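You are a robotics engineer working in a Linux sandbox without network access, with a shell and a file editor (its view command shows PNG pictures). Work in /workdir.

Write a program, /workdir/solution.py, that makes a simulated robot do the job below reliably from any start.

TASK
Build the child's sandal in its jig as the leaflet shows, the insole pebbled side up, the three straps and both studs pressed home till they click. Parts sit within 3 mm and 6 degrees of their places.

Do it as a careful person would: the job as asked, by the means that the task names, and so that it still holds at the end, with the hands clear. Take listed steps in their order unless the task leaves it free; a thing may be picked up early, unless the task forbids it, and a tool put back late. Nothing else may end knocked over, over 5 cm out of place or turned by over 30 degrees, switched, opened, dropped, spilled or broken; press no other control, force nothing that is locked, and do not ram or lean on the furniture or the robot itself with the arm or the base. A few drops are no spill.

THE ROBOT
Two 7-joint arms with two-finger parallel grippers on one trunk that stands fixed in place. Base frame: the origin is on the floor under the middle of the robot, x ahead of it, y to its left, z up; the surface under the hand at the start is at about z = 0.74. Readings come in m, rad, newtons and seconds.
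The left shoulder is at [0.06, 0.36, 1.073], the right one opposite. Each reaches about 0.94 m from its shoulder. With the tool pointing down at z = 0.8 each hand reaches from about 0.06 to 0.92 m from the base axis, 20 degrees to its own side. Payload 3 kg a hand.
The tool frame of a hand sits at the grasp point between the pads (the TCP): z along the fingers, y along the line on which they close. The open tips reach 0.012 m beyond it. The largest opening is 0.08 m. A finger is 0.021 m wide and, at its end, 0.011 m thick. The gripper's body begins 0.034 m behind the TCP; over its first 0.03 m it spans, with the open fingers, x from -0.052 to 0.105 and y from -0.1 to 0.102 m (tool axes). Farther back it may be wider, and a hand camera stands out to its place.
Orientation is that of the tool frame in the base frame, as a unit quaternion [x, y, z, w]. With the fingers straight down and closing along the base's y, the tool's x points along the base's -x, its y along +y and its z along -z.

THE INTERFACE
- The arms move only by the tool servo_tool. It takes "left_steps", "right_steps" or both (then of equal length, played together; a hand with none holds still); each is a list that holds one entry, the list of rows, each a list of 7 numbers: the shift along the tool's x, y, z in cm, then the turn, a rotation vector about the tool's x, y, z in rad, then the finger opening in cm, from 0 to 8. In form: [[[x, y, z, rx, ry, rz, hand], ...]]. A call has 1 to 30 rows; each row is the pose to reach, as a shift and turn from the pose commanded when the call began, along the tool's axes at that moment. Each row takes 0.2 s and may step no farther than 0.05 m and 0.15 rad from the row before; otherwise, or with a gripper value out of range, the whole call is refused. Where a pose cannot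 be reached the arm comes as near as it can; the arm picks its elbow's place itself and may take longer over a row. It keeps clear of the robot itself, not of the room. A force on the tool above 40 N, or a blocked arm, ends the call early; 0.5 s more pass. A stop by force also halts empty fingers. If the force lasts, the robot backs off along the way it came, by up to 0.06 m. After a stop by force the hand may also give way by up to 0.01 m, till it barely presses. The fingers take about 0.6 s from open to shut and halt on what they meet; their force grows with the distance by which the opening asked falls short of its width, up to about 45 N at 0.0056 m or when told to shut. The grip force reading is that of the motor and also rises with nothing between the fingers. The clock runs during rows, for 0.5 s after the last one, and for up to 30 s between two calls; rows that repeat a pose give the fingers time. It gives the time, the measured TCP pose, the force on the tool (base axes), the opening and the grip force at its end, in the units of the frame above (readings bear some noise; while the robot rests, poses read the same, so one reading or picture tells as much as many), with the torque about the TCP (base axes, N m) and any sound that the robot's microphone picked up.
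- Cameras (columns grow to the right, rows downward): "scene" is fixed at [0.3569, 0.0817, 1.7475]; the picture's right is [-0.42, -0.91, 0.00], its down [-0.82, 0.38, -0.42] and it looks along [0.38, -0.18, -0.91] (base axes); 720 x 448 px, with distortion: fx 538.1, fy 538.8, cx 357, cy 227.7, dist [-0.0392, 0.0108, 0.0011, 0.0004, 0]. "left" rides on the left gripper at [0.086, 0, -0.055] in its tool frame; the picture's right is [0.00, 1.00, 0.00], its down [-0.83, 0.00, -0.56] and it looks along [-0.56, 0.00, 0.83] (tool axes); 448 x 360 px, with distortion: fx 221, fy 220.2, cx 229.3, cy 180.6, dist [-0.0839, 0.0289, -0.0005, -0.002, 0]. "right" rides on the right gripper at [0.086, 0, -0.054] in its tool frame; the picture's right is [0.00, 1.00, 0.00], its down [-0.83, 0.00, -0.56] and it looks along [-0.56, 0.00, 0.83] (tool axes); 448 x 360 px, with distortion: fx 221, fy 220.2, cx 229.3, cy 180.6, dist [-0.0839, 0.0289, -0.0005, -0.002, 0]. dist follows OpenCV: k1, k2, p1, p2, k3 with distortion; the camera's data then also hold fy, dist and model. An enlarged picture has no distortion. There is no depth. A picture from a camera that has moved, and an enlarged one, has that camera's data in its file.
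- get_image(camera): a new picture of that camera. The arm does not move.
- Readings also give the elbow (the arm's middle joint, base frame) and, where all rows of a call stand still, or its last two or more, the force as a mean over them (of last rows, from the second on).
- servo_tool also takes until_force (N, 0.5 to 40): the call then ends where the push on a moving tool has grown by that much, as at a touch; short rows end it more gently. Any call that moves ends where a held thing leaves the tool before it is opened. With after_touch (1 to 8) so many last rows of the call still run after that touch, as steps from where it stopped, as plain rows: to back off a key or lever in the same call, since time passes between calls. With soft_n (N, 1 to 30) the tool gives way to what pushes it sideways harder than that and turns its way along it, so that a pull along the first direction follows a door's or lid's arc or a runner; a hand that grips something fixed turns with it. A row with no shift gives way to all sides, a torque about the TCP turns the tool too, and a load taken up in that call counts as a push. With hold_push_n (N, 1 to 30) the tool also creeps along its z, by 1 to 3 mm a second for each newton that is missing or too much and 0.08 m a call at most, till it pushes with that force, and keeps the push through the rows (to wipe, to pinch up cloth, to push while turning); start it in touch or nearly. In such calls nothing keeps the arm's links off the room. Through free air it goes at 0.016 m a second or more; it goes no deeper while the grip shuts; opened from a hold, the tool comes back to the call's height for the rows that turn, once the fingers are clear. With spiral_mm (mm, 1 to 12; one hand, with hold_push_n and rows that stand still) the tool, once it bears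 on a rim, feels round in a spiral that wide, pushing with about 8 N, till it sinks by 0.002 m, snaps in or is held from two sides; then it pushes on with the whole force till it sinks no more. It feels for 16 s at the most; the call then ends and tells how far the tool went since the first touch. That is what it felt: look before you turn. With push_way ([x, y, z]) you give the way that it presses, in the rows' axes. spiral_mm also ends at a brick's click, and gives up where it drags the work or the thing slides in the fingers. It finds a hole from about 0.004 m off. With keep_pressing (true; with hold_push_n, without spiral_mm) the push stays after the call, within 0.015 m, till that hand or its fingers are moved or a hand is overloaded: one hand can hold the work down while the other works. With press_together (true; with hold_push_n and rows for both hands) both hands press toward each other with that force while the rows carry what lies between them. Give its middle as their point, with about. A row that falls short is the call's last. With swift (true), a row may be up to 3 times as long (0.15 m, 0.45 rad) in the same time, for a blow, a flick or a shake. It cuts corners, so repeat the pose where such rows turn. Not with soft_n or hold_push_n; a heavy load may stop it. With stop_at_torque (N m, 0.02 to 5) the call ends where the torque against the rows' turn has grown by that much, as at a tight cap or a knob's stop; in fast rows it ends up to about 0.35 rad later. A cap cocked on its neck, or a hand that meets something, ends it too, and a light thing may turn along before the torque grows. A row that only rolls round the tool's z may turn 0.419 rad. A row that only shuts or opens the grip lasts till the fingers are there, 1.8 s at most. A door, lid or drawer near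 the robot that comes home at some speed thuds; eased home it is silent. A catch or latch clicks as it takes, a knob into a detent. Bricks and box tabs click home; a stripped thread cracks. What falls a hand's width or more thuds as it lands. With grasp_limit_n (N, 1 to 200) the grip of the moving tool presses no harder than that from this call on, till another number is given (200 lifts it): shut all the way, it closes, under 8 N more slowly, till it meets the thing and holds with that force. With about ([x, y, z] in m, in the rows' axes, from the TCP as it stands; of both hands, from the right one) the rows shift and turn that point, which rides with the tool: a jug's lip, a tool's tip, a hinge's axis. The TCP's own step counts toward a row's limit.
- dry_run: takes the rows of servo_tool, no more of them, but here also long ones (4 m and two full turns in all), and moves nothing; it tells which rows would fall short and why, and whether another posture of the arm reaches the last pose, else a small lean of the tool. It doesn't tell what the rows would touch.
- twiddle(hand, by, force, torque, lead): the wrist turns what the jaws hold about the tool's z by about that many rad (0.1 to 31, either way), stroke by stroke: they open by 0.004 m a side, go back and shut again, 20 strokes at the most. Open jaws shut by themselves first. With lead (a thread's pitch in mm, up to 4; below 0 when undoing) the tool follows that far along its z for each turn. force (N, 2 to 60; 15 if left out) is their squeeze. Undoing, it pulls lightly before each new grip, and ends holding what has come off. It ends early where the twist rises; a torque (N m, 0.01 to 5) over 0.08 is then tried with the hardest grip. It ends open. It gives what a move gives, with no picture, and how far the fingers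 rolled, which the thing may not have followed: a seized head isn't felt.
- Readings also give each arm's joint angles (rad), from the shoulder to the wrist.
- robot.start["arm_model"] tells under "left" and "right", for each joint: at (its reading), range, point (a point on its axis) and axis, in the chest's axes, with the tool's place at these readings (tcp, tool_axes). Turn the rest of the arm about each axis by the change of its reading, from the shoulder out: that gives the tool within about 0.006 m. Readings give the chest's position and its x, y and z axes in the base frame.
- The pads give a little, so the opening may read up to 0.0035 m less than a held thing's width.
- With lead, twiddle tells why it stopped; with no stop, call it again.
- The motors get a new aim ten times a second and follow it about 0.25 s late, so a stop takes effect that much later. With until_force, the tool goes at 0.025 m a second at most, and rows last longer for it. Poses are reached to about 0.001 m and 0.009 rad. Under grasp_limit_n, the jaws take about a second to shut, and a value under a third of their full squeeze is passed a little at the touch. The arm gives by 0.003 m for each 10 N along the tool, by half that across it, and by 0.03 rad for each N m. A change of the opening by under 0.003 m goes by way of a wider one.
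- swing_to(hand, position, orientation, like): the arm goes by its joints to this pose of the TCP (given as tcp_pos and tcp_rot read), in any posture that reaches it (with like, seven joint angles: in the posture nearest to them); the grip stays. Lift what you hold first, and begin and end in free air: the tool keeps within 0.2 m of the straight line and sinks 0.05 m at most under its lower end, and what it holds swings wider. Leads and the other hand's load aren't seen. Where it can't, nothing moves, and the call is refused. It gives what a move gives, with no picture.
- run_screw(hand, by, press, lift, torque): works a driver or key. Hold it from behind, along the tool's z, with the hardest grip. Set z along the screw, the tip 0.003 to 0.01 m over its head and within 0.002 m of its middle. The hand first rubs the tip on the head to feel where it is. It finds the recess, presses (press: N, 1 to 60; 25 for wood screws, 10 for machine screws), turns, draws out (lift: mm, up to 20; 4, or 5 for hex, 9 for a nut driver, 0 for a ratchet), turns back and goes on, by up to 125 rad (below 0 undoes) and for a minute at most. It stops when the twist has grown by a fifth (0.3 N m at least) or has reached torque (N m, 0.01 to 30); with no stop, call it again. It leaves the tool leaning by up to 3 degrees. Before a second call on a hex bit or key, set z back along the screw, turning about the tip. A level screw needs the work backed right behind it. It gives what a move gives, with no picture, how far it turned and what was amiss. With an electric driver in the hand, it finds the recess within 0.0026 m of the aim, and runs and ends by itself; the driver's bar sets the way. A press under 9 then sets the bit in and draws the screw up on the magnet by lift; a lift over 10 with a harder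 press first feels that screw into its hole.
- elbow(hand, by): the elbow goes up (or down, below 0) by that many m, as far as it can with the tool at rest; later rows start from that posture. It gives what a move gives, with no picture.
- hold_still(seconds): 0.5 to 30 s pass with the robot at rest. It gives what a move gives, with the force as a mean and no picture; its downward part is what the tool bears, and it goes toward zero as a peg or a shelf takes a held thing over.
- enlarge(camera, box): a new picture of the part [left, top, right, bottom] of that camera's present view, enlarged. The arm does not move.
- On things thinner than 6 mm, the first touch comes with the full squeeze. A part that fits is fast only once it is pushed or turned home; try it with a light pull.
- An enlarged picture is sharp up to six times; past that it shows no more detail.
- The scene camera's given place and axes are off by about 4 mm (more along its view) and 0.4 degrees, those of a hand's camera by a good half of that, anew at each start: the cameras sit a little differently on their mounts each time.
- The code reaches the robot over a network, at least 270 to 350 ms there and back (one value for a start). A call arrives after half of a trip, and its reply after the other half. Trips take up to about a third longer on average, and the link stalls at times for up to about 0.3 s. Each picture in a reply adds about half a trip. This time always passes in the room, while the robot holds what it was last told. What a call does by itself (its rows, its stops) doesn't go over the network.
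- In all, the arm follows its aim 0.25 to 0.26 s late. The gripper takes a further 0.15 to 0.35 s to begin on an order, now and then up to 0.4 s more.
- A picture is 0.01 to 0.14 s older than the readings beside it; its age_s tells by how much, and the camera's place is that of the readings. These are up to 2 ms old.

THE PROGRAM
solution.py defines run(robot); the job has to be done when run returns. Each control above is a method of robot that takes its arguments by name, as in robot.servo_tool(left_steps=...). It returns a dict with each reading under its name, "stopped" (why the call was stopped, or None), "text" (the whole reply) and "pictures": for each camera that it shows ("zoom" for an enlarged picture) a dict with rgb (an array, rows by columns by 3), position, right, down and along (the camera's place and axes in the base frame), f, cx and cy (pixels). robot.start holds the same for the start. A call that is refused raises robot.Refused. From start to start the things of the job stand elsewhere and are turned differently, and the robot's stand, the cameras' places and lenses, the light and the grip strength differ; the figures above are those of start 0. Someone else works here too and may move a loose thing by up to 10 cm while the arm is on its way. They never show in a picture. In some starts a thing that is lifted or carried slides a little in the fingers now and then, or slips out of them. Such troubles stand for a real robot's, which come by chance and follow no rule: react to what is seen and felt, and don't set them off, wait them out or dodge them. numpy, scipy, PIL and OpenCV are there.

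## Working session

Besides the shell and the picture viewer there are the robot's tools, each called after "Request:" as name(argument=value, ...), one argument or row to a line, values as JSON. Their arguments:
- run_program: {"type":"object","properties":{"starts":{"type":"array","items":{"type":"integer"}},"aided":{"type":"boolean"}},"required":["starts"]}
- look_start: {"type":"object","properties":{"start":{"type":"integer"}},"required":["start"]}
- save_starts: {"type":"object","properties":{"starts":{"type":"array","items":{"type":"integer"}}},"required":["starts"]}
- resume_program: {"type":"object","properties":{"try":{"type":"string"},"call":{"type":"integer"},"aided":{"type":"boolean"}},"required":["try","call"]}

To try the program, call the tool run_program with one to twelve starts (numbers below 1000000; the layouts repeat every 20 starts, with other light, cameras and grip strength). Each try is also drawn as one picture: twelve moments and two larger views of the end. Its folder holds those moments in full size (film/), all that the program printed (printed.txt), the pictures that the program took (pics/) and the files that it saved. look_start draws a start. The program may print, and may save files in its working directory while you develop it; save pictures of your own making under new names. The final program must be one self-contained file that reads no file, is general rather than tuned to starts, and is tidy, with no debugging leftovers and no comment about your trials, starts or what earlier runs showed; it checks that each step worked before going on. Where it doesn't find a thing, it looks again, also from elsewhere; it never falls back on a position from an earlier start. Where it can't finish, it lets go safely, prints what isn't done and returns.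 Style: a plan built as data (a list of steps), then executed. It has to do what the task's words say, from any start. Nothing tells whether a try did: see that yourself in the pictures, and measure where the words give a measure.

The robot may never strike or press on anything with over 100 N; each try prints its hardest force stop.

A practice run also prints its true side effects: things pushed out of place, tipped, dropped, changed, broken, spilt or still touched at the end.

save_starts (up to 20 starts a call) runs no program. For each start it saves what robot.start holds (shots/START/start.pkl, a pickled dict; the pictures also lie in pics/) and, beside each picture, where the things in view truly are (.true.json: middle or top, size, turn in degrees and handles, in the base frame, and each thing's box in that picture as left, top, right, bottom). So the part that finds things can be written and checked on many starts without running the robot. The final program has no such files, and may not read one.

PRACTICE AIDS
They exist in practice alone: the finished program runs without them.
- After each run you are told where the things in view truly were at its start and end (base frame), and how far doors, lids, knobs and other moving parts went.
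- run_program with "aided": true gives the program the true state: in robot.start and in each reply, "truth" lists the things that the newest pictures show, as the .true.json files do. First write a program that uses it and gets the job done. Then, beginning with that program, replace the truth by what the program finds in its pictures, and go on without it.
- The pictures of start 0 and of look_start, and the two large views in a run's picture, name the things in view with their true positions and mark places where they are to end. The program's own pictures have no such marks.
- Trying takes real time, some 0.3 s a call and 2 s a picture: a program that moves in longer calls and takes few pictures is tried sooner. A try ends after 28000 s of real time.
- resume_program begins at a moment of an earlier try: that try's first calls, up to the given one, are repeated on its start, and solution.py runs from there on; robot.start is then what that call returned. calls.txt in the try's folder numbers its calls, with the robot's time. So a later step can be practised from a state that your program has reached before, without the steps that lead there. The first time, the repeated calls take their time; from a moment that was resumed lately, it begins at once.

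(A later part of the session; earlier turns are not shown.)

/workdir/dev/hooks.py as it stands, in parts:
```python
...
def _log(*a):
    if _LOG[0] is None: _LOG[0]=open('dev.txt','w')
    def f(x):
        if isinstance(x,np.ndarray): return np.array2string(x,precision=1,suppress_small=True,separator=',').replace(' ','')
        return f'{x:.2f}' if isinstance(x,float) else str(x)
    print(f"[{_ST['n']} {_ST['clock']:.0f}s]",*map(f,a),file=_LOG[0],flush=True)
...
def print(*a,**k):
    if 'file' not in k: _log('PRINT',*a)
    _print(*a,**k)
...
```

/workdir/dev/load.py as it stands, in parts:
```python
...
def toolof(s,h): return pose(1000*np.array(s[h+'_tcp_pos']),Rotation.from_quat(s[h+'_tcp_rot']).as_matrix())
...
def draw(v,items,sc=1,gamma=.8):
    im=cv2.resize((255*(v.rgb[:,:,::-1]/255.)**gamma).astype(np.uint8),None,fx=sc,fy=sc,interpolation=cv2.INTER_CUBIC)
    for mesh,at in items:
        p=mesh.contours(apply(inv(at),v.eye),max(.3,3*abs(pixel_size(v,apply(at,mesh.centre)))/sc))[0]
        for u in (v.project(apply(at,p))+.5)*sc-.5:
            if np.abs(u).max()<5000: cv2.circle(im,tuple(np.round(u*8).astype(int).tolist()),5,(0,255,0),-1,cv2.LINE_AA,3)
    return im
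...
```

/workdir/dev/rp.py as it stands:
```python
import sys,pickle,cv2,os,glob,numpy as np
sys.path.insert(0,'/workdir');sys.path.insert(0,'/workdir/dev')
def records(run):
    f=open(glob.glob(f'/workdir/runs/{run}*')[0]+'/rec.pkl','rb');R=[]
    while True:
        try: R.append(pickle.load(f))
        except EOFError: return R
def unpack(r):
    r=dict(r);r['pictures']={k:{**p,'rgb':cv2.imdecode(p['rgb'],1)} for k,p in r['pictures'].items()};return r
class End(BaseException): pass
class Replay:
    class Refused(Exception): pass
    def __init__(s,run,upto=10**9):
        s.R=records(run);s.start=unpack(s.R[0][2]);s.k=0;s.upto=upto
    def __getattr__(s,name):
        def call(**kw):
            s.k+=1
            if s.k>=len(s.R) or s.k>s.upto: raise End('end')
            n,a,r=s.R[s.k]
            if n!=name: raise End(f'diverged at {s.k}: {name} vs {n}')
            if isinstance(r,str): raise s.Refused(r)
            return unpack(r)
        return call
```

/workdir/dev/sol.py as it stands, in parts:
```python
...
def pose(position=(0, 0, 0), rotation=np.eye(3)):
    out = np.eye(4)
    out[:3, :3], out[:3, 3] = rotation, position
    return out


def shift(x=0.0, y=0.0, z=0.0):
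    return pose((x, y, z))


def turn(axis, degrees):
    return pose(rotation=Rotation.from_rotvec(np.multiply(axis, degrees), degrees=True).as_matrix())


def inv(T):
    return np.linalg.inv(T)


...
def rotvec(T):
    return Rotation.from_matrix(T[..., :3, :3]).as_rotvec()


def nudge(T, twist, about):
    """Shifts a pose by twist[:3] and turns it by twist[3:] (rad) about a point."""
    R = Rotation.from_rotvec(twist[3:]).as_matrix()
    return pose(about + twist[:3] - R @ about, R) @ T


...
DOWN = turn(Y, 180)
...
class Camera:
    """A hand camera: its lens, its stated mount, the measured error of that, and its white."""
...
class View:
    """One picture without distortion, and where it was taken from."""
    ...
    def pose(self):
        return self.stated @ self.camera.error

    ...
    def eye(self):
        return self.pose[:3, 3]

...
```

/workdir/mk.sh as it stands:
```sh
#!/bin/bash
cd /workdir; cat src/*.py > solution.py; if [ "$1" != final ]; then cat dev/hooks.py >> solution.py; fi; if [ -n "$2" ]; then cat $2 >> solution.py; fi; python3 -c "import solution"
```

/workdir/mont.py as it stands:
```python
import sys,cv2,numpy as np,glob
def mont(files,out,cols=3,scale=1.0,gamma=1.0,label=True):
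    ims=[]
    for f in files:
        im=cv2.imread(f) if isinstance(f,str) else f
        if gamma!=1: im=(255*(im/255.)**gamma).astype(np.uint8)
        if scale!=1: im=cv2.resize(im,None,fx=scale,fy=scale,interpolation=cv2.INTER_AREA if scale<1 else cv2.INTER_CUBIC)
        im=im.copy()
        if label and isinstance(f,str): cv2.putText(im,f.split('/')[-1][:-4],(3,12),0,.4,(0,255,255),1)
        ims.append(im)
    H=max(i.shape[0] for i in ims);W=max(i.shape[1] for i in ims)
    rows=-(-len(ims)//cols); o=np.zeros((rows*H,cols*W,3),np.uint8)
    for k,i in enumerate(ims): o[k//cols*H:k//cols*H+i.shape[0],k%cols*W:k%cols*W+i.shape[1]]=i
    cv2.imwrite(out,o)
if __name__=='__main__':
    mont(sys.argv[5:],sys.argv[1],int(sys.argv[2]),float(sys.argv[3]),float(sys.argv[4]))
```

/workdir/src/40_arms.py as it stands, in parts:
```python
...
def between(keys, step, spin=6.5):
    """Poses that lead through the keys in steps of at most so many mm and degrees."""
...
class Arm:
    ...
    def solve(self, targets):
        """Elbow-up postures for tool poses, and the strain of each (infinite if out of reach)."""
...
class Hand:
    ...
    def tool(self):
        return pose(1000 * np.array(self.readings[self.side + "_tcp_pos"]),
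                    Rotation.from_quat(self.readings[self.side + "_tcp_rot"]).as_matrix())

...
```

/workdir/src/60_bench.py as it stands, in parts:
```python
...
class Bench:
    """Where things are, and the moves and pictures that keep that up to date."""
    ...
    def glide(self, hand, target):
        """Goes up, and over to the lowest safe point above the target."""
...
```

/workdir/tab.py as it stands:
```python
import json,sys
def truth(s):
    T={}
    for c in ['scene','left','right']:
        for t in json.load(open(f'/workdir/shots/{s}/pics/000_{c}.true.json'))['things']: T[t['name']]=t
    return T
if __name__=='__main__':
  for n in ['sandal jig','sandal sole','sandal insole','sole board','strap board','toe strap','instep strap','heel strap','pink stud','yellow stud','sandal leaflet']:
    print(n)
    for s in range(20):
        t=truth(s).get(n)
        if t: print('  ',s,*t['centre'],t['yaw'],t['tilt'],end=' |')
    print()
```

```bash
cd /workdir; cat runs/008_start2/dev.txt | cut -c1-230
```

```text
[2 8s] zero [0.,0.,0.,0.,0.,0.] abs [1.4,0.3,0.,-0.,0.,-1.1]
[3 10s] zero [0.,0.,0.,0.,0.,0.] abs [1.4,0.3,0.1,-0.,0.,-1.1]
[4 11s] zero [0.,0.,0.,0.,0.,0.] abs [1.3,0.3,0.,-0.,0.,-1.1]
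[5 12s] x.2 [0.2,0.,0.,0.,0.,0.] abs [1.4,0.3,0.1,-0.,0.,-1.1]
[6 13s] x.2 [0.2,0.,0.,0.,0.,0.] abs [1.4,0.3,0.1,-0.,0.,-1.1]
[7 14s] x.2 [0.2,0.,0.,0.,0.,0.] abs [0.8,0.1,-0.5,-0.,0.,-1.1]
[8 15s] x.2 [0.2,0.,0.,0.,0.,0.] abs [0.7,-0.2,-0.3,-0.,0.,-1.1]
[9 16s] x.2 [0.2,0.,0.,0.,0.,0.] abs [0.6,-0.2,-0.4,-0.,0.,-1.1]
[10 18s] x.2 [0.2,0.,0.,0.,0.,0.] abs [1.8,-0.3,-0.4,-0.,0.,-1.1]
[11 18s] x.2 [0.2,0.,0.,0.,0.,0.] abs [1.8,-0.2,-0.1,-0.,0.,-1.1]
[12 20s] x.2 [0.2,0.,0.,0.,0.,0.] abs [1.7,-0.2,-0.1,-0.,0.,-1.1]
[13 21s] x.2 [0.2,0.,0.,0.,0.,0.] abs [1.7,-0.3,-0.1,-0.,0.,-1.1]
[14 22s] x.2 [0.2,0.,0.,0.,0.,0.] abs [1.7,-0.3,-0.1,-0.,0.,-1.1]
[15 23s] x-.2 [-0.2,0.,0.,0.,0.,0.] abs [1.7,-0.3,-0.1,-0.,0.,-1.1]
[16 24s] x-.2 [-0.2,0.,0.,0.,0.,0.] abs [1.7,-0.3,-0.1,-0.,0.,-1.1]
[17 25s] x-.2 [-0.2,0.,0.,0.,0.,0.] abs [1.7,-0.2,-0.1,-0.,0.,-1.1]
[18 26s] x-.2 [-0.2,0.,0.,0.,0.,0.] abs [1.7,-0.2,-0.1,-0.,0.,-1.1]
[19 27s] x-.2 [-0.2,0.,0.,0.,0.,0.] abs [1.7,-0.3,-0.1,-0.,0.,-1.1]
[20 28s] x-.2 [-0.2,0.,0.,0.,0.,0.] abs [1.7,-0.3,-0.1,-0.,0.,-1.1]
[21 29s] x-.2 [-0.2,0.,0.,0.,0.,0.] abs [1.7,-0.3,-0.1,-0.,0.,-1.1]
[22 30s] x-.2 [-0.2,0.,0.,0.,0.,0.] abs [1.3,0.2,0.,-0.,1.1,-1.1]
[23 31s] y.2 [0.,0.2,0.,0.,0.,0.] abs [1.1,0.1,-0.3,-0.,0.,-1.1]
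[24 32s] y.2 [0.,0.2,0.,0.,0.,0.] abs [1.1,0.1,-0.2,-0.,0.,-1.1]
[25 33s] y.2 [0.,0.2,0.,0.,0.,0.] abs [1.1,0.1,-0.2,-0.,0.,-1.1]
[26 34s] y.2 [0.,0.2,0.,0.,0.,0.] abs [0.5,0.8,-0.1,-0.,1.1,-1.1]
[27 35s] y.2 [0.,0.2,0.,0.,0.,0.] abs [0.3,0.7,-0.2,-0.,0.,-1.1]
[28 36s] y.2 [0.,0.2,0.,0.,0.,0.] abs [0.2,0.2,0.2,-0.,1.1,-1.1]
[29 38s] y.2 [0.,0.2,0.,0.,0.,0.] abs [0.8,0.9,0.2,-0.,0.,-1.1]
[30 39s] y.2 [0.,0.2,0.,0.,0.,0.] abs [0.9,0.9,0.3,-0.,0.,-1.1]
[31 41s] hold [0.8,0.9,0.3,-0.,0.,-1.1]
[32 44s] hold [0.8,0.9,0.2,-0.,0.,-1.1]
[33 47s] z10 [0.,0.,10.,0.,0.,0.] abs [0.8,1.6,9.9,-0.,0.,-1.1]
[34 49s] zero [0.,0.,0.,0.,0.,0.] abs [0.8,1.5,9.9,-0.,0.,-1.1]
[35 52s] z10 [0.,0.,-10.,0.,0.,0.] abs [1.,1.2,0.5,-0.,0.,-1.1]
[36 54s] zero [0.,0.,0.,0.,0.,0.] abs [1.1,1.3,0.5,-0.,0.,-1.1]
[37 57s] z10 [0.,0.,10.,0.,0.,0.] abs [1.,1.8,9.8,-0.,0.,-1.1]
[38 58s] zero [0.,0.,0.,0.,0.,0.] abs [0.9,1.8,9.7,-0.,0.,-1.1]
[39 61s] z10 [0.,0.,-10.,0.,0.,0.] abs [0.7,0.8,0.,-0.,0.,-1.1]
[40 63s] zero [0.,0.,0.,0.,0.,0.] abs [0.7,0.9,0.1,-0.,0.,-1.1]
[41 64s] z10f [0.,0.,10.,0.,0.,0.] abs [0.6,1.3,10.,-0.,0.,-1.1]
[42 66s] z10f [0.,0.,-10.,0.,0.,0.] abs [0.8,1.4,0.5,-0.,0.,-1.1]
[43 67s] z10f [0.,0.,10.,0.,0.,0.] abs [0.7,1.7,9.7,-0.,0.,-1.1]
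[44 68s] z10f [0.,0.,-10.,0.,0.,0.] abs [0.8,1.2,-0.1,-0.,0.,-1.1]
[45 69s] z10f [0.,0.,10.,0.,0.,0.] abs [0.8,1.8,9.7,-0.,0.,-1.1]
[46 71s] z10f [0.,0.,-10.,0.,0.,0.] abs [0.8,1.3,-0.2,-0.,0.,-1.1]
[47 72s] z1 [0.,0.,1.,0.,0.,0.] abs [0.9,1.5,0.8,-0.,0.,-1.1]
[48 73s] z1 [0.,0.,1.,0.,0.,0.] abs [1.1,1.5,1.6,-0.,0.,-1.1]
[49 74s] z1 [0.,0.,1.,0.,0.,0.] abs [0.9,1.6,2.8,-0.,0.,-1.1]
[50 76s] z1 [0.,0.,1.,0.,0.,0.] abs [0.7,1.8,3.7,-0.,0.,-1.1]
[51 77s] z1 [0.,0.,1.,0.,0.,0.] abs [0.9,1.5,4.9,-0.,0.,-1.1]
[52 78s] z1 [0.,0.,1.,0.,0.,0.] abs [1.,1.7,5.7,-0.,0.,-1.1]
[53 79s] z1 [0.,0.,1.,0.,0.,0.] abs [1.1,1.7,6.8,-0.,0.,-1.1]
[54 81s] z1 [0.,0.,1.,0.,0.,0.] abs [1.,1.4,7.6,-0.,0.,-1.1]
[54 81s] END real 43.51 cpu 1.98
```

```bash
cd /workdir/dev; python3 - <<'E'
from rp import *
R=records('008');q0=np.array(R[2][2]['right_joint angles'])
print(q0)
for k in list(range(4,32))+list(range(46,55)):
    r=R[k][2];print(k,np.round(1000*(np.array(r['right_joint angles'])-q0)).astype(int),np.round(1000*np.array(r['right_tcp_pos'])-[660,0,900],1),r['right_elbow'])
R=records('007');q0=np.array(R[82][2]['left_joint angles'])
for k in range(82,92):
    r=R[k][2];print(k,np.round(1000*(np.array(r['left_joint angles'])-q0)).astype(int),np.round(1000*np.array(r['left_tcp_pos'])-[683,183,780],1),r['left_tcp_rot'])
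E
```

```text
[ 2.861 -1.105 -1.957  1.511 -1.056  1.257  1.052]
4 [-2  0  0  0  0  0  0] [-1.3  0.3  0. ] [0.3659, -0.367, 1.1868]
5 [0 0 0 0 0 0 0] [-1.4  0.3 -0.1] [0.3659, -0.367, 1.1868]
6 [0 0 0 0 0 0 0] [-1.4  0.3 -0.1] [0.3659, -0.367, 1.1868]
7 [-2  0  0 -1  0  0 -1] [-0.8  0.1  0.5] [0.3659, -0.367, 1.1868]
8 [-2 -2  0 -1  0  0 -1] [-0.7 -0.2  0.3] [0.3659, -0.367, 1.1868]
9 [-2 -2  0 -1  0  0 -1] [-0.6 -0.2  0.4] [0.3659, -0.367, 1.1868]
10 [-4  0  2  4  0 -2  0] [-1.8 -0.3  0.4] [0.3665, -0.3683, 1.1872]
11 [-4  0  0  2  0  0  0] [-1.8 -0.2  0.1] [0.3649, -0.3695, 1.19]
12 [-4  0  0  2  0  0  0] [-1.7 -0.2  0.1] [0.3649, -0.3695, 1.19]
13 [-4  0  0  2  0  0  0] [-1.7 -0.3  0.1] [0.3649, -0.3695, 1.19]
14 [-4  0  0  2  0  0  0] [-1.7 -0.3  0.1] [0.3649, -0.3695, 1.19]
15 [-4  0  0  2  0  0  0] [-1.7 -0.3  0.1] [0.3649, -0.3695, 1.19]
16 [-4  0  0  2  0  0  0] [-1.7 -0.3  0.1] [0.3649, -0.3695, 1.19]
17 [-4  0  0  2  0  0  0] [-1.7 -0.2  0.1] [0.3649, -0.3695, 1.19]
18 [-4  0  0  2  0  0  0] [-1.7 -0.2  0.1] [0.3649, -0.3695, 1.19]
19 [-4  0  0  2  0  0  0] [-1.7 -0.3  0.1] [0.3649, -0.3695, 1.19]
20 [-4  0  0  2  0  0  0] [-1.7 -0.3  0.1] [0.3649, -0.3695, 1.19]
21 [-4  0  0  2  0  0  0] [-1.7 -0.3  0.1] [0.3649, -0.3695, 1.19]
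22 [ 0 -2  0 -1  0  1 -1] [-1.3  0.2  0. ] [0.3704, -0.3683, 1.1876]
23 [-2  0  0 -1  0  0 -1] [-1.1  0.1  0.3] [0.3704, -0.3683, 1.1876]
24 [-2 -2  0 -1  0  0 -1] [-1.1  0.1  0.2] [0.3704, -0.3683, 1.1876]
25 [-2 -2  0 -1  0  0 -1] [-1.1  0.1  0.2] [0.3704, -0.3683, 1.1876]
26 [ 3 -2  0 -7  0  1 -3] [-0.5  0.8  0.1] [0.363, -0.3667, 1.1871]
27 [ 1 -2  0 -7  0  1 -3] [-0.3  0.7  0.2] [0.3651, -0.3659, 1.1863]
28 [ -4 -17  14  -8 -17  14   2] [-0.2  0.2 -0.2] [0.3674, -0.3709, 1.1822]
29 [ -4 -16  14  -5 -17  12   4] [-0.8  0.9 -0.2] [0.3674, -0.3709, 1.1822]
30 [ -4 -16  14  -5 -17  12   4] [-0.9  0.9 -0.3] [0.3674, -0.3709, 1.1822]
31 [ -4 -16  14  -5 -17  12   4] [-0.8  0.9 -0.3] [0.3674, -0.3709, 1.1822]
46 [ -2 -16  14  -7 -16  12   4] [-0.8  1.3  0.2] [0.3647, -0.3667, 1.1848]
47 [ -2 -16  13  -7 -16  10   4] [-0.9  1.5 -0.8] [0.3681, -0.3663, 1.182]
48 [ -2 -17  13  -7 -17   8   4] [-1.1  1.5 -1.6] [0.3681, -0.3663, 1.182]
49 [ -2 -19  11  -7 -19   8   6] [-0.9  1.6 -2.8] [0.3672, -0.3673, 1.1788]
50 [  0 -19   9  -5 -19   7   6] [-0.7  1.8 -3.7] [0.3672, -0.3673, 1.1788]
51 [  0 -21   9  -5 -21   5   6] [-0.9  1.5 -4.9] [0.3672, -0.3673, 1.1788]
52 [  0 -22   7  -5 -21   3   6] [-1.   1.7 -5.7] [0.3696, -0.3724, 1.1818]
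53 [  0 -22   7  -5 -23   1   7] [-1.1  1.7 -6.8] [0.3696, -0.3724, 1.1818]
54 [  0 -24   6  -5 -23   1   7] [-1.   1.4 -7.6] [0.3686, -0.3705, 1.178]
82 [0 0 0 0 0 0 0] [-0.6 -0.1  5.3] [-0.037, 0.999, 0.002, 0.003]
83 [-9  3  5 -9  5 10 -9] [1.1 0.9 5.9] [-0.037, 0.999, -0.001, 0.0]
84 [-9  3  5 -7  5 10 -9] [1.  0.9 5.9] [-0.037, 0.999, -0.001, 0.0]
85 [-7  2  5 -6  5  9 -9] [0.3 0.5 5.7] [-0.037, 0.999, -0.001, 0.0]
86 [-7  2  5 -6  5  9 -9] [0.3 0.5 5.7] [-0.037, 0.999, -0.001, 0.0]
87 [ -7  28   5 -16   5  -7  -7] [ 0.5 -0.6 -5.7] [-0.037, 0.999, -0.001, 0.0]
88 [ -5  31   1 -21   2   3  -5] [ 0.6  0.8 -6.9] [-0.037, 0.999, 0.002, -0.004]
89 [  0  26   0 -14   0 -12   0] [ 1.2  0.2 -5.3] [-0.037, 0.999, 0.002, 0.003]
90 [ -7  28   6 -13   5 -11  -7] [-0.1  0.2 -6.5] [-0.037, 0.999, -0.001, 0.0]
91 [ -9  28   5 -14   5  -9  -9] [ 0.5  1.  -6.6] [-0.037, 0.999, -0.001, 0.0]
```

```bash
cd /workdir; cat > dev/x1.py <<'E'

def _run(robot):
    b=Bench(robot);rng=np.random.default_rng(1)
    for h,P in ((b.hands[1],[(660,0,90),(590,15,0)]),(b.hands[0],[(710,10,20)])):
      for x,y,yaw in P:
        T=shift(x,y,860)@turn(Z,yaw)@DOWN;q=h.arm.solve(T[None])[0][0]
        h.call('swing_to',hand=h.side,like=q.tolist(),position=(T[:3,3]/1000).tolist(),orientation=Rotation.from_matrix(T[:3,:3]).as_quat().tolist())
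        C=[T];E=lambda:np.r_[(h.tool-C[0])[:3,3],np.degrees(rotvec(h.tool@inv(C[0])))*10]
        _log('swing',E(),10*(h.posture-q))
        def go(tag,G,step,hold=1):
            path=between([C[0],G]+[G]*hold,step);rel=inv(C[0])@path
            h.call('servo_tool',**{h.side+'_steps':[np.c_[rel[:,:3,3]/10,rotvec(rel),np.full(len(rel),8.)].tolist()]});C[0]=G;_log(tag,E())
        go('stay',T,1)
        go('down',shift(z=-50)@T,8)
        for i in range(5): go('rand',pose(rng.uniform(-2,2,3))@shift(z=-50)@T,8)
        for i in range(5): go('z-1.2',shift(z=-1.2)@C[0],.61,0)
        G=C[0]
        for i in range(5):
            e=(h.tool-G)[:3,3]*[1,1,0];go('fix',pose(-.6*e)@C[0],1,0);_log('    to goal',(h.tool-G)[:3,3])
        go('up',shift(z=100)@C[0],30)
      b.glide(h,h.park)
E
./mk.sh dev dev/x1.py
```

```text
(no output)
```

Request:
run_program(
  starts=[2],
  aided=true,
)

```text
start 2: the program ran to its end; ended at 1 s after 1 calls; force stops 0; side effects: none; picture: runs/009_start2/film.png
truly, at the start (base frame, m): sandal jig middle [0.665, 0.015, 0.751], turned -90.0 degrees; sandal sole middle [0.702, 0.18, 0.769], turned -86.0 degrees; heel ring middle [0.56, -0.295, 0.76], turned -90.0 degrees; heel core middle [0.55, -0.235, 0.76], turned -90.0 degrees; shank middle [0.64, -0.295, 0.76], turned -90.0 degrees; ball cushion middle [0.717, -0.29, 0.76], turned -90.0 degrees; sandal insole middle [0.693, 0.304, 0.762], turned -86.0 degrees; toe strap middle [0.492, -0.248, 0.766], turned -93.0 degrees; instep strap middle [0.629, -0.388, 0.774], turned -15.0 degrees; heel strap middle [0.586, -0.155, 0.779], turned -90.0 degrees; pink stud middle [0.707, -0.228, 0.754], turned -151.0 degrees; yellow stud middle [0.788, -0.362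, 0.746], turned 105.0 degrees; strap board middle [0.665, -0.205, 0.766], turned -90.0 degrees; sole board middle [0.698, 0.24, 0.749], turned -86.0 degrees; yellow duster middle [0.651, -0.574, 0.754]
truly, at the end (base frame, m): sandal jig middle [0.665, 0.015, 0.751], turned -90.0 degrees; sandal sole middle [0.702, 0.18, 0.769], turned -86.0 degrees; heel ring middle [0.56, -0.295, 0.76], turned -90.0 degrees; heel core middle [0.55, -0.235, 0.76], turned -90.0 degrees; shank middle [0.64, -0.295, 0.76], turned -90.0 degrees; ball cushion middle [0.717, -0.29, 0.76], turned -90.0 degrees; sandal insole middle [0.693, 0.304, 0.762], turned -86.0 degrees; toe strap middle [0.492, -0.248, 0.766], turned -93.0 degrees; instep strap middle [0.629, -0.388, 0.774], turned -15.0 degrees; heel strap middle [0.586, -0.155, 0.779], turned -90.0 degrees; pink stud middle [0.707, -0.228, 0.754], turned -151.0 degrees; yellow stud middle [0.788, -0.362, 0.746], turned 105.0 degrees; strap board middle [0.665, -0.205, 0.766], turned -90.0 degrees; sole board middle [0.698, 0.24, 0.749], turned -86.0 degrees; yellow duster middle [0.651, -0.574, 0.754]
```

```bash
cd /workdir; cat runs/009_start2/dev.txt | cut -c1-130
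```

```text
[1 0s] REFUSED swing_to it found no way there; nothing moved
[1 0s] cent call last):
  File "solution.py", line 1429, in run
    try: _run(_Rec(robot,save))
         ~~~~^^^^^^^^^^^^^^^^^^
  File "solution.py", line 1439, in _run
    h.call('swing_to',hand=h.side,like=q.tolist(),position=(T[:3,3]/1000).tolist(),orientation=Rotation.from_matrix(T[:3,:3]).as_q
    ~~~~~~^^^^^^^^^^^^^^^^^^^^^^^^^^^^^^^^^^^^^^^^^^^^^^^^^^^^^^^^^^^^^^^^^^^^^^^^^^^^^^^^^^^^^^^^^^^^^^^^^^^^^^^^^^^^^^^^^^^^^^^^
  File "solution.py", line 770, in call
    reply = getattr(self.robot, control)(**arguments)
  File "solution.py", line 1387, in call
    try: r=getattr(s._r,name)(**kw)
           ~~~~~~~~~~~~~~~~~~^^^^^^
    return self._answer()
           ~~~~~~~~~~~~^^
Refused: it found no way there; nothing moved

[1 0s] END real 0.82 cpu 1.82
```

```bash
cd /workdir; python3 - <<'E'
s=open('dev/x1.py').read()
s=s.replace("    for h,P in","""    def sw(h,T):
        q=h.arm.solve(T[None])[0][0];h.call('swing_to',hand=h.side,like=q.tolist(),position=(T[:3,3]/1000).tolist(),orientation=Rotation.from_matrix(T[:3,:3]).as_quat().tolist())
    sw(b.hands[0],b.hands[0].park)
    for h,P in""").replace("b.glide(h,h.park)","sw(h,h.park)")
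open('dev/x1.py','w').write(s)
E
./mk.sh dev dev/x1.py
```

```text
(no output)
```

Request:
run_program(
  starts=[2],
  aided=true,
)

```text
start 2: the program ran to its end; ended at 88 s after 60 calls; force stops 0; side effects: none; picture: runs/010_start2/film.png
truly, at the start (base frame, m): sandal jig middle [0.665, 0.015, 0.751], turned -90.0 degrees; sandal sole middle [0.702, 0.18, 0.769], turned -86.0 degrees; heel ring middle [0.56, -0.295, 0.76], turned -90.0 degrees; heel core middle [0.55, -0.235, 0.76], turned -90.0 degrees; shank middle [0.64, -0.295, 0.76], turned -90.0 degrees; ball cushion middle [0.717, -0.29, 0.76], turned -90.0 degrees; sandal insole middle [0.693, 0.304, 0.762], turned -86.0 degrees; toe strap middle [0.492, -0.248, 0.766], turned -93.0 degrees; instep strap middle [0.629, -0.388, 0.774], turned -15.0 degrees; heel strap middle [0.586, -0.155, 0.779], turned -90.0 degrees; pink stud middle [0.707, -0.228, 0.754], turned -151.0 degrees; yellow stud middle [0.788, -0.362, 0.746], turned 105.0 degrees; strap board middle [0.665, -0.205, 0.766], turned -90.0 degrees; sole board middle [0.698, 0.24, 0.749], turned -86.0 degrees; yellow duster middle [0.651, -0.574, 0.754]
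truly, at the end (base frame, m): sandal jig middle [0.665, 0.015, 0.751], turned -90.0 degrees; sandal sole middle [0.702, 0.18, 0.769], turned -86.0 degrees; heel ring middle [0.56, -0.295, 0.76], turned -90.0 degrees; heel core middle [0.55, -0.235, 0.76], turned -90.0 degrees; shank middle [0.64, -0.295, 0.76], turned -90.0 degrees; ball cushion middle [0.717, -0.29, 0.76], turned -90.0 degrees; sandal insole middle [0.693, 0.304, 0.762], turned -86.0 degrees; toe strap middle [0.492, -0.248, 0.766], turned -93.0 degrees; instep strap middle [0.629, -0.388, 0.774], turned -15.0 degrees; heel strap middle [0.586, -0.155, 0.779], turned -90.0 degrees; pink stud middle [0.707, -0.228, 0.754], turned -151.0 degrees; yellow stud middle [0.788, -0.362, 0.746], turned 105.0 degrees; yellow-banded insole pair middle [0.544, 0.62, 0.749], turned -177.0 degrees; yellow duster middle [0.651, -0.574, 0.754]; green-banded insole pair middle [0.638, 0.62, 0.749], turned 178.0 degrees
```

```bash
cd /workdir; cat runs/010_start2/dev.txt | cut -c1-130 | cut -d' ' -f2- | paste - - 
```

```text
5s] swing [-0.2,1.3,-0.3,-0.8,-2.4,0.] [0.,0.,-0.,-0.,-0.,-0.,0.]	6s] stay [0.3,0.,0.1,-0.8,-0.8,0.]
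9s] down [-0.3,0.8,0.6,-2.4,-0.8,0.]	10s] rand [-0.4,0.4,0.3,-2.4,-0.8,0.]
12s] rand [-0.6,0.2,-0.2,-0.8,-0.8,0.]	13s] rand [0.1,-0.1,0.2,-0.8,-0.8,0.]
14s] rand [0.3,-0.2,0.3,-2.4,-0.8,0.]	15s] rand [-0.9,-0.4,0.2,-2.4,-0.8,0.]
16s] z-1.2 [-0.6,-0.5,0.1,-2.4,-0.8,0.]	18s] z-1.2 [-0.6,-0.5,0.3,-2.4,-0.8,0.]
19s] z-1.2 [0.4,0.1,-0.,-2.4,-0.8,0.]	20s] z-1.2 [-0.,0.1,0.5,-2.4,-0.8,0.]
22s] z-1.2 [-0.,0.,0.4,-2.4,-0.8,0.]	23s] fix [-0.,0.2,0.4,-2.4,-0.8,0.]
23s]     to goal [-0.,0.1,0.4]	24s] fix [-0.,0.3,0.4,-2.4,-0.8,0.]
24s]     to goal [-0.,0.1,0.4]	25s] fix [-0.1,0.3,0.4,-2.4,-0.8,0.]
25s]     to goal [-0.,0.1,0.4]	26s] fix [-0.1,0.3,0.4,-2.4,-0.8,0.]
26s]     to goal [-0.,0.,0.4]	27s] fix [-0.1,0.5,0.4,-2.4,-0.8,0.]
27s]     to goal [-0.,0.1,0.4]	29s] up [-0.7,-0.4,0.4,-0.8,-0.8,0.]
32s] swing [0.1,0.3,0.3,2.3,-1.1,0.] [0.1,-0.,-0.1,0.,0.1,-0.1,-0.1]	33s] stay [0.1,0.3,-0.1,2.3,-1.1,1.1]
36s] down [0.2,0.,-0.3,2.3,-1.1,1.1]	37s] rand [0.2,-0.,0.2,2.3,-1.1,1.1]
38s] rand [0.2,0.3,0.1,2.3,-1.1,1.1]	39s] rand [-0.9,0.2,0.4,2.3,-1.1,1.1]
41s] rand [-0.4,0.1,0.7,2.3,-1.1,1.1]	42s] rand [0.3,0.3,-0.2,2.3,-1.1,1.1]
43s] z-1.2 [0.2,0.3,-0.1,2.3,-1.1,1.1]	44s] z-1.2 [0.2,0.3,0.3,2.3,-1.1,1.1]
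46s] z-1.2 [0.2,0.1,-0.6,2.3,-1.1,1.1]	47s] z-1.2 [0.2,0.2,0.6,2.3,-1.1,1.1]
48s] z-1.2 [-0.,0.3,-0.4,2.3,-1.1,1.1]	49s] fix [-0.,0.4,-0.3,2.3,-1.1,1.1]
49s]     to goal [-0.,0.3,-0.3]	50s] fix [-0.,0.6,-0.4,2.3,-1.1,1.1]
50s]     to goal [-0.,0.3,-0.4]	51s] fix [0.8,0.,-0.3,2.3,-1.1,1.1]
51s]     to goal [0.8,-0.4,-0.3]	52s] fix [-0.2,-0.1,-0.1,2.3,-1.1,1.1]
52s]     to goal [-0.7,-0.3,-0.1]	53s] fix [0.1,0.1,-0.3,2.3,-1.1,1.1]
53s]     to goal [0.1,0.2,-0.3]	55s] up [0.1,-1.1,-0.5,-0.,0.,1.1]
62s] swing [0.,-0.3,0.7,-0.2,1.1,-1.9] [-0.2,0.,0.3,-0.,-0.3,0.1,0.1]	63s] stay [0.2,0.3,0.3,-0.2,1.1,-1.9]
65s] down [0.3,0.1,-0.8,-0.2,1.1,-3.]	66s] rand [0.2,0.,-0.1,-0.2,1.1,-3.]
68s] rand [-0.2,-0.4,0.,-0.2,1.1,-1.9]	69s] rand [-0.3,-0.1,-0.3,-0.2,1.1,-3.]
70s] rand [-0.3,-0.6,-0.3,-0.2,1.1,-1.9]	72s] rand [-0.4,-0.,0.3,-0.2,1.1,-1.9]
73s] z-1.2 [-0.3,-0.,0.1,-0.2,1.1,-1.9]	74s] z-1.2 [-0.4,-0.2,0.2,-0.2,1.1,-1.9]
75s] z-1.2 [-0.3,-0.1,0.3,-0.2,1.1,-1.9]	76s] z-1.2 [-0.3,-0.3,0.3,-0.2,1.1,-1.9]
78s] z-1.2 [-0.2,-0.1,0.3,-0.2,1.1,-1.9]	79s] fix [-0.3,-0.1,0.3,-0.2,1.1,-1.9]
79s]     to goal [-0.2,-0.,0.3]	80s] fix [-0.4,-0.1,0.3,-0.2,1.1,-1.9]
80s]     to goal [-0.2,-0.,0.3]	81s] fix [0.1,0.4,0.2,-0.2,1.1,-1.9]
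81s]     to goal [0.4,0.6,0.2]	82s] fix [-0.2,0.1,0.5,-0.2,1.1,-1.9]
82s]     to goal [-0.2,-0.1,0.5]	83s] fix [-0.3,-0.,0.4,-0.2,1.1,-1.9]
83s]     to goal [-0.2,-0.1,0.4]	85s] up [0.7,-0.6,0.2,-0.2,1.1,-1.9]
88s] END real 53.85 cpu 2.02	
```

```bash
cd /workdir/dev; cat >> rp.py <<'E'
def views(run,errs=None):
    import load as L
    R=records(run);st=unpack(R[0][2]);cams={h:L.Camera(st['pictures'][h],L.toolof(st,h),80) for h in L.HANDS};V={}
    if errs is None:
        import re
        for l in open(glob.glob(f'/workdir/runs/{run}*')[0]+'/dev.txt'):
            if '] jig (' in l: errs=[np.array(eval(x)) for x in re.findall(r'\[[-0-9.,]+\]',l)[-2:]]
    for h,e in zip(L.HANDS,errs or []): cams[h].error=L.nudge(np.eye(4),np.r_[e[:3],np.array(e[3:])/1000],np.zeros(3))
    for k,(n,a,r) in enumerate(R[1:],1):
        if isinstance(r,str): continue
        st.update(r)
        if n=='enlarge':
            h=a['camera'];V[k]=L.View(cams[h],unpack(r)['pictures']['zoom'],L.toolof(st,h),1000*st[h+'_opening'])
    return V,cams
E
cat > t4.py <<'E'
from load import *
from rp import *
V,c=views('007');print(list(V))
ks=[k for k in V if k<=54][2:]
mont([draw(V[k],[]) for k in ks],'../pics/m.png',6,.6)
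E
python3 t4.py
```

```text
[2, 4, 7, 10, 13, 15, 18, 22, 25, 27, 31, 34, 36, 39, 41, 44, 46, 49, 51, 54, 56, 59, 63, 68, 70, 73, 75, 78, 81, 95, 101, 111, 114, 118, 121, 124, 139, 145, 155, 158]
```

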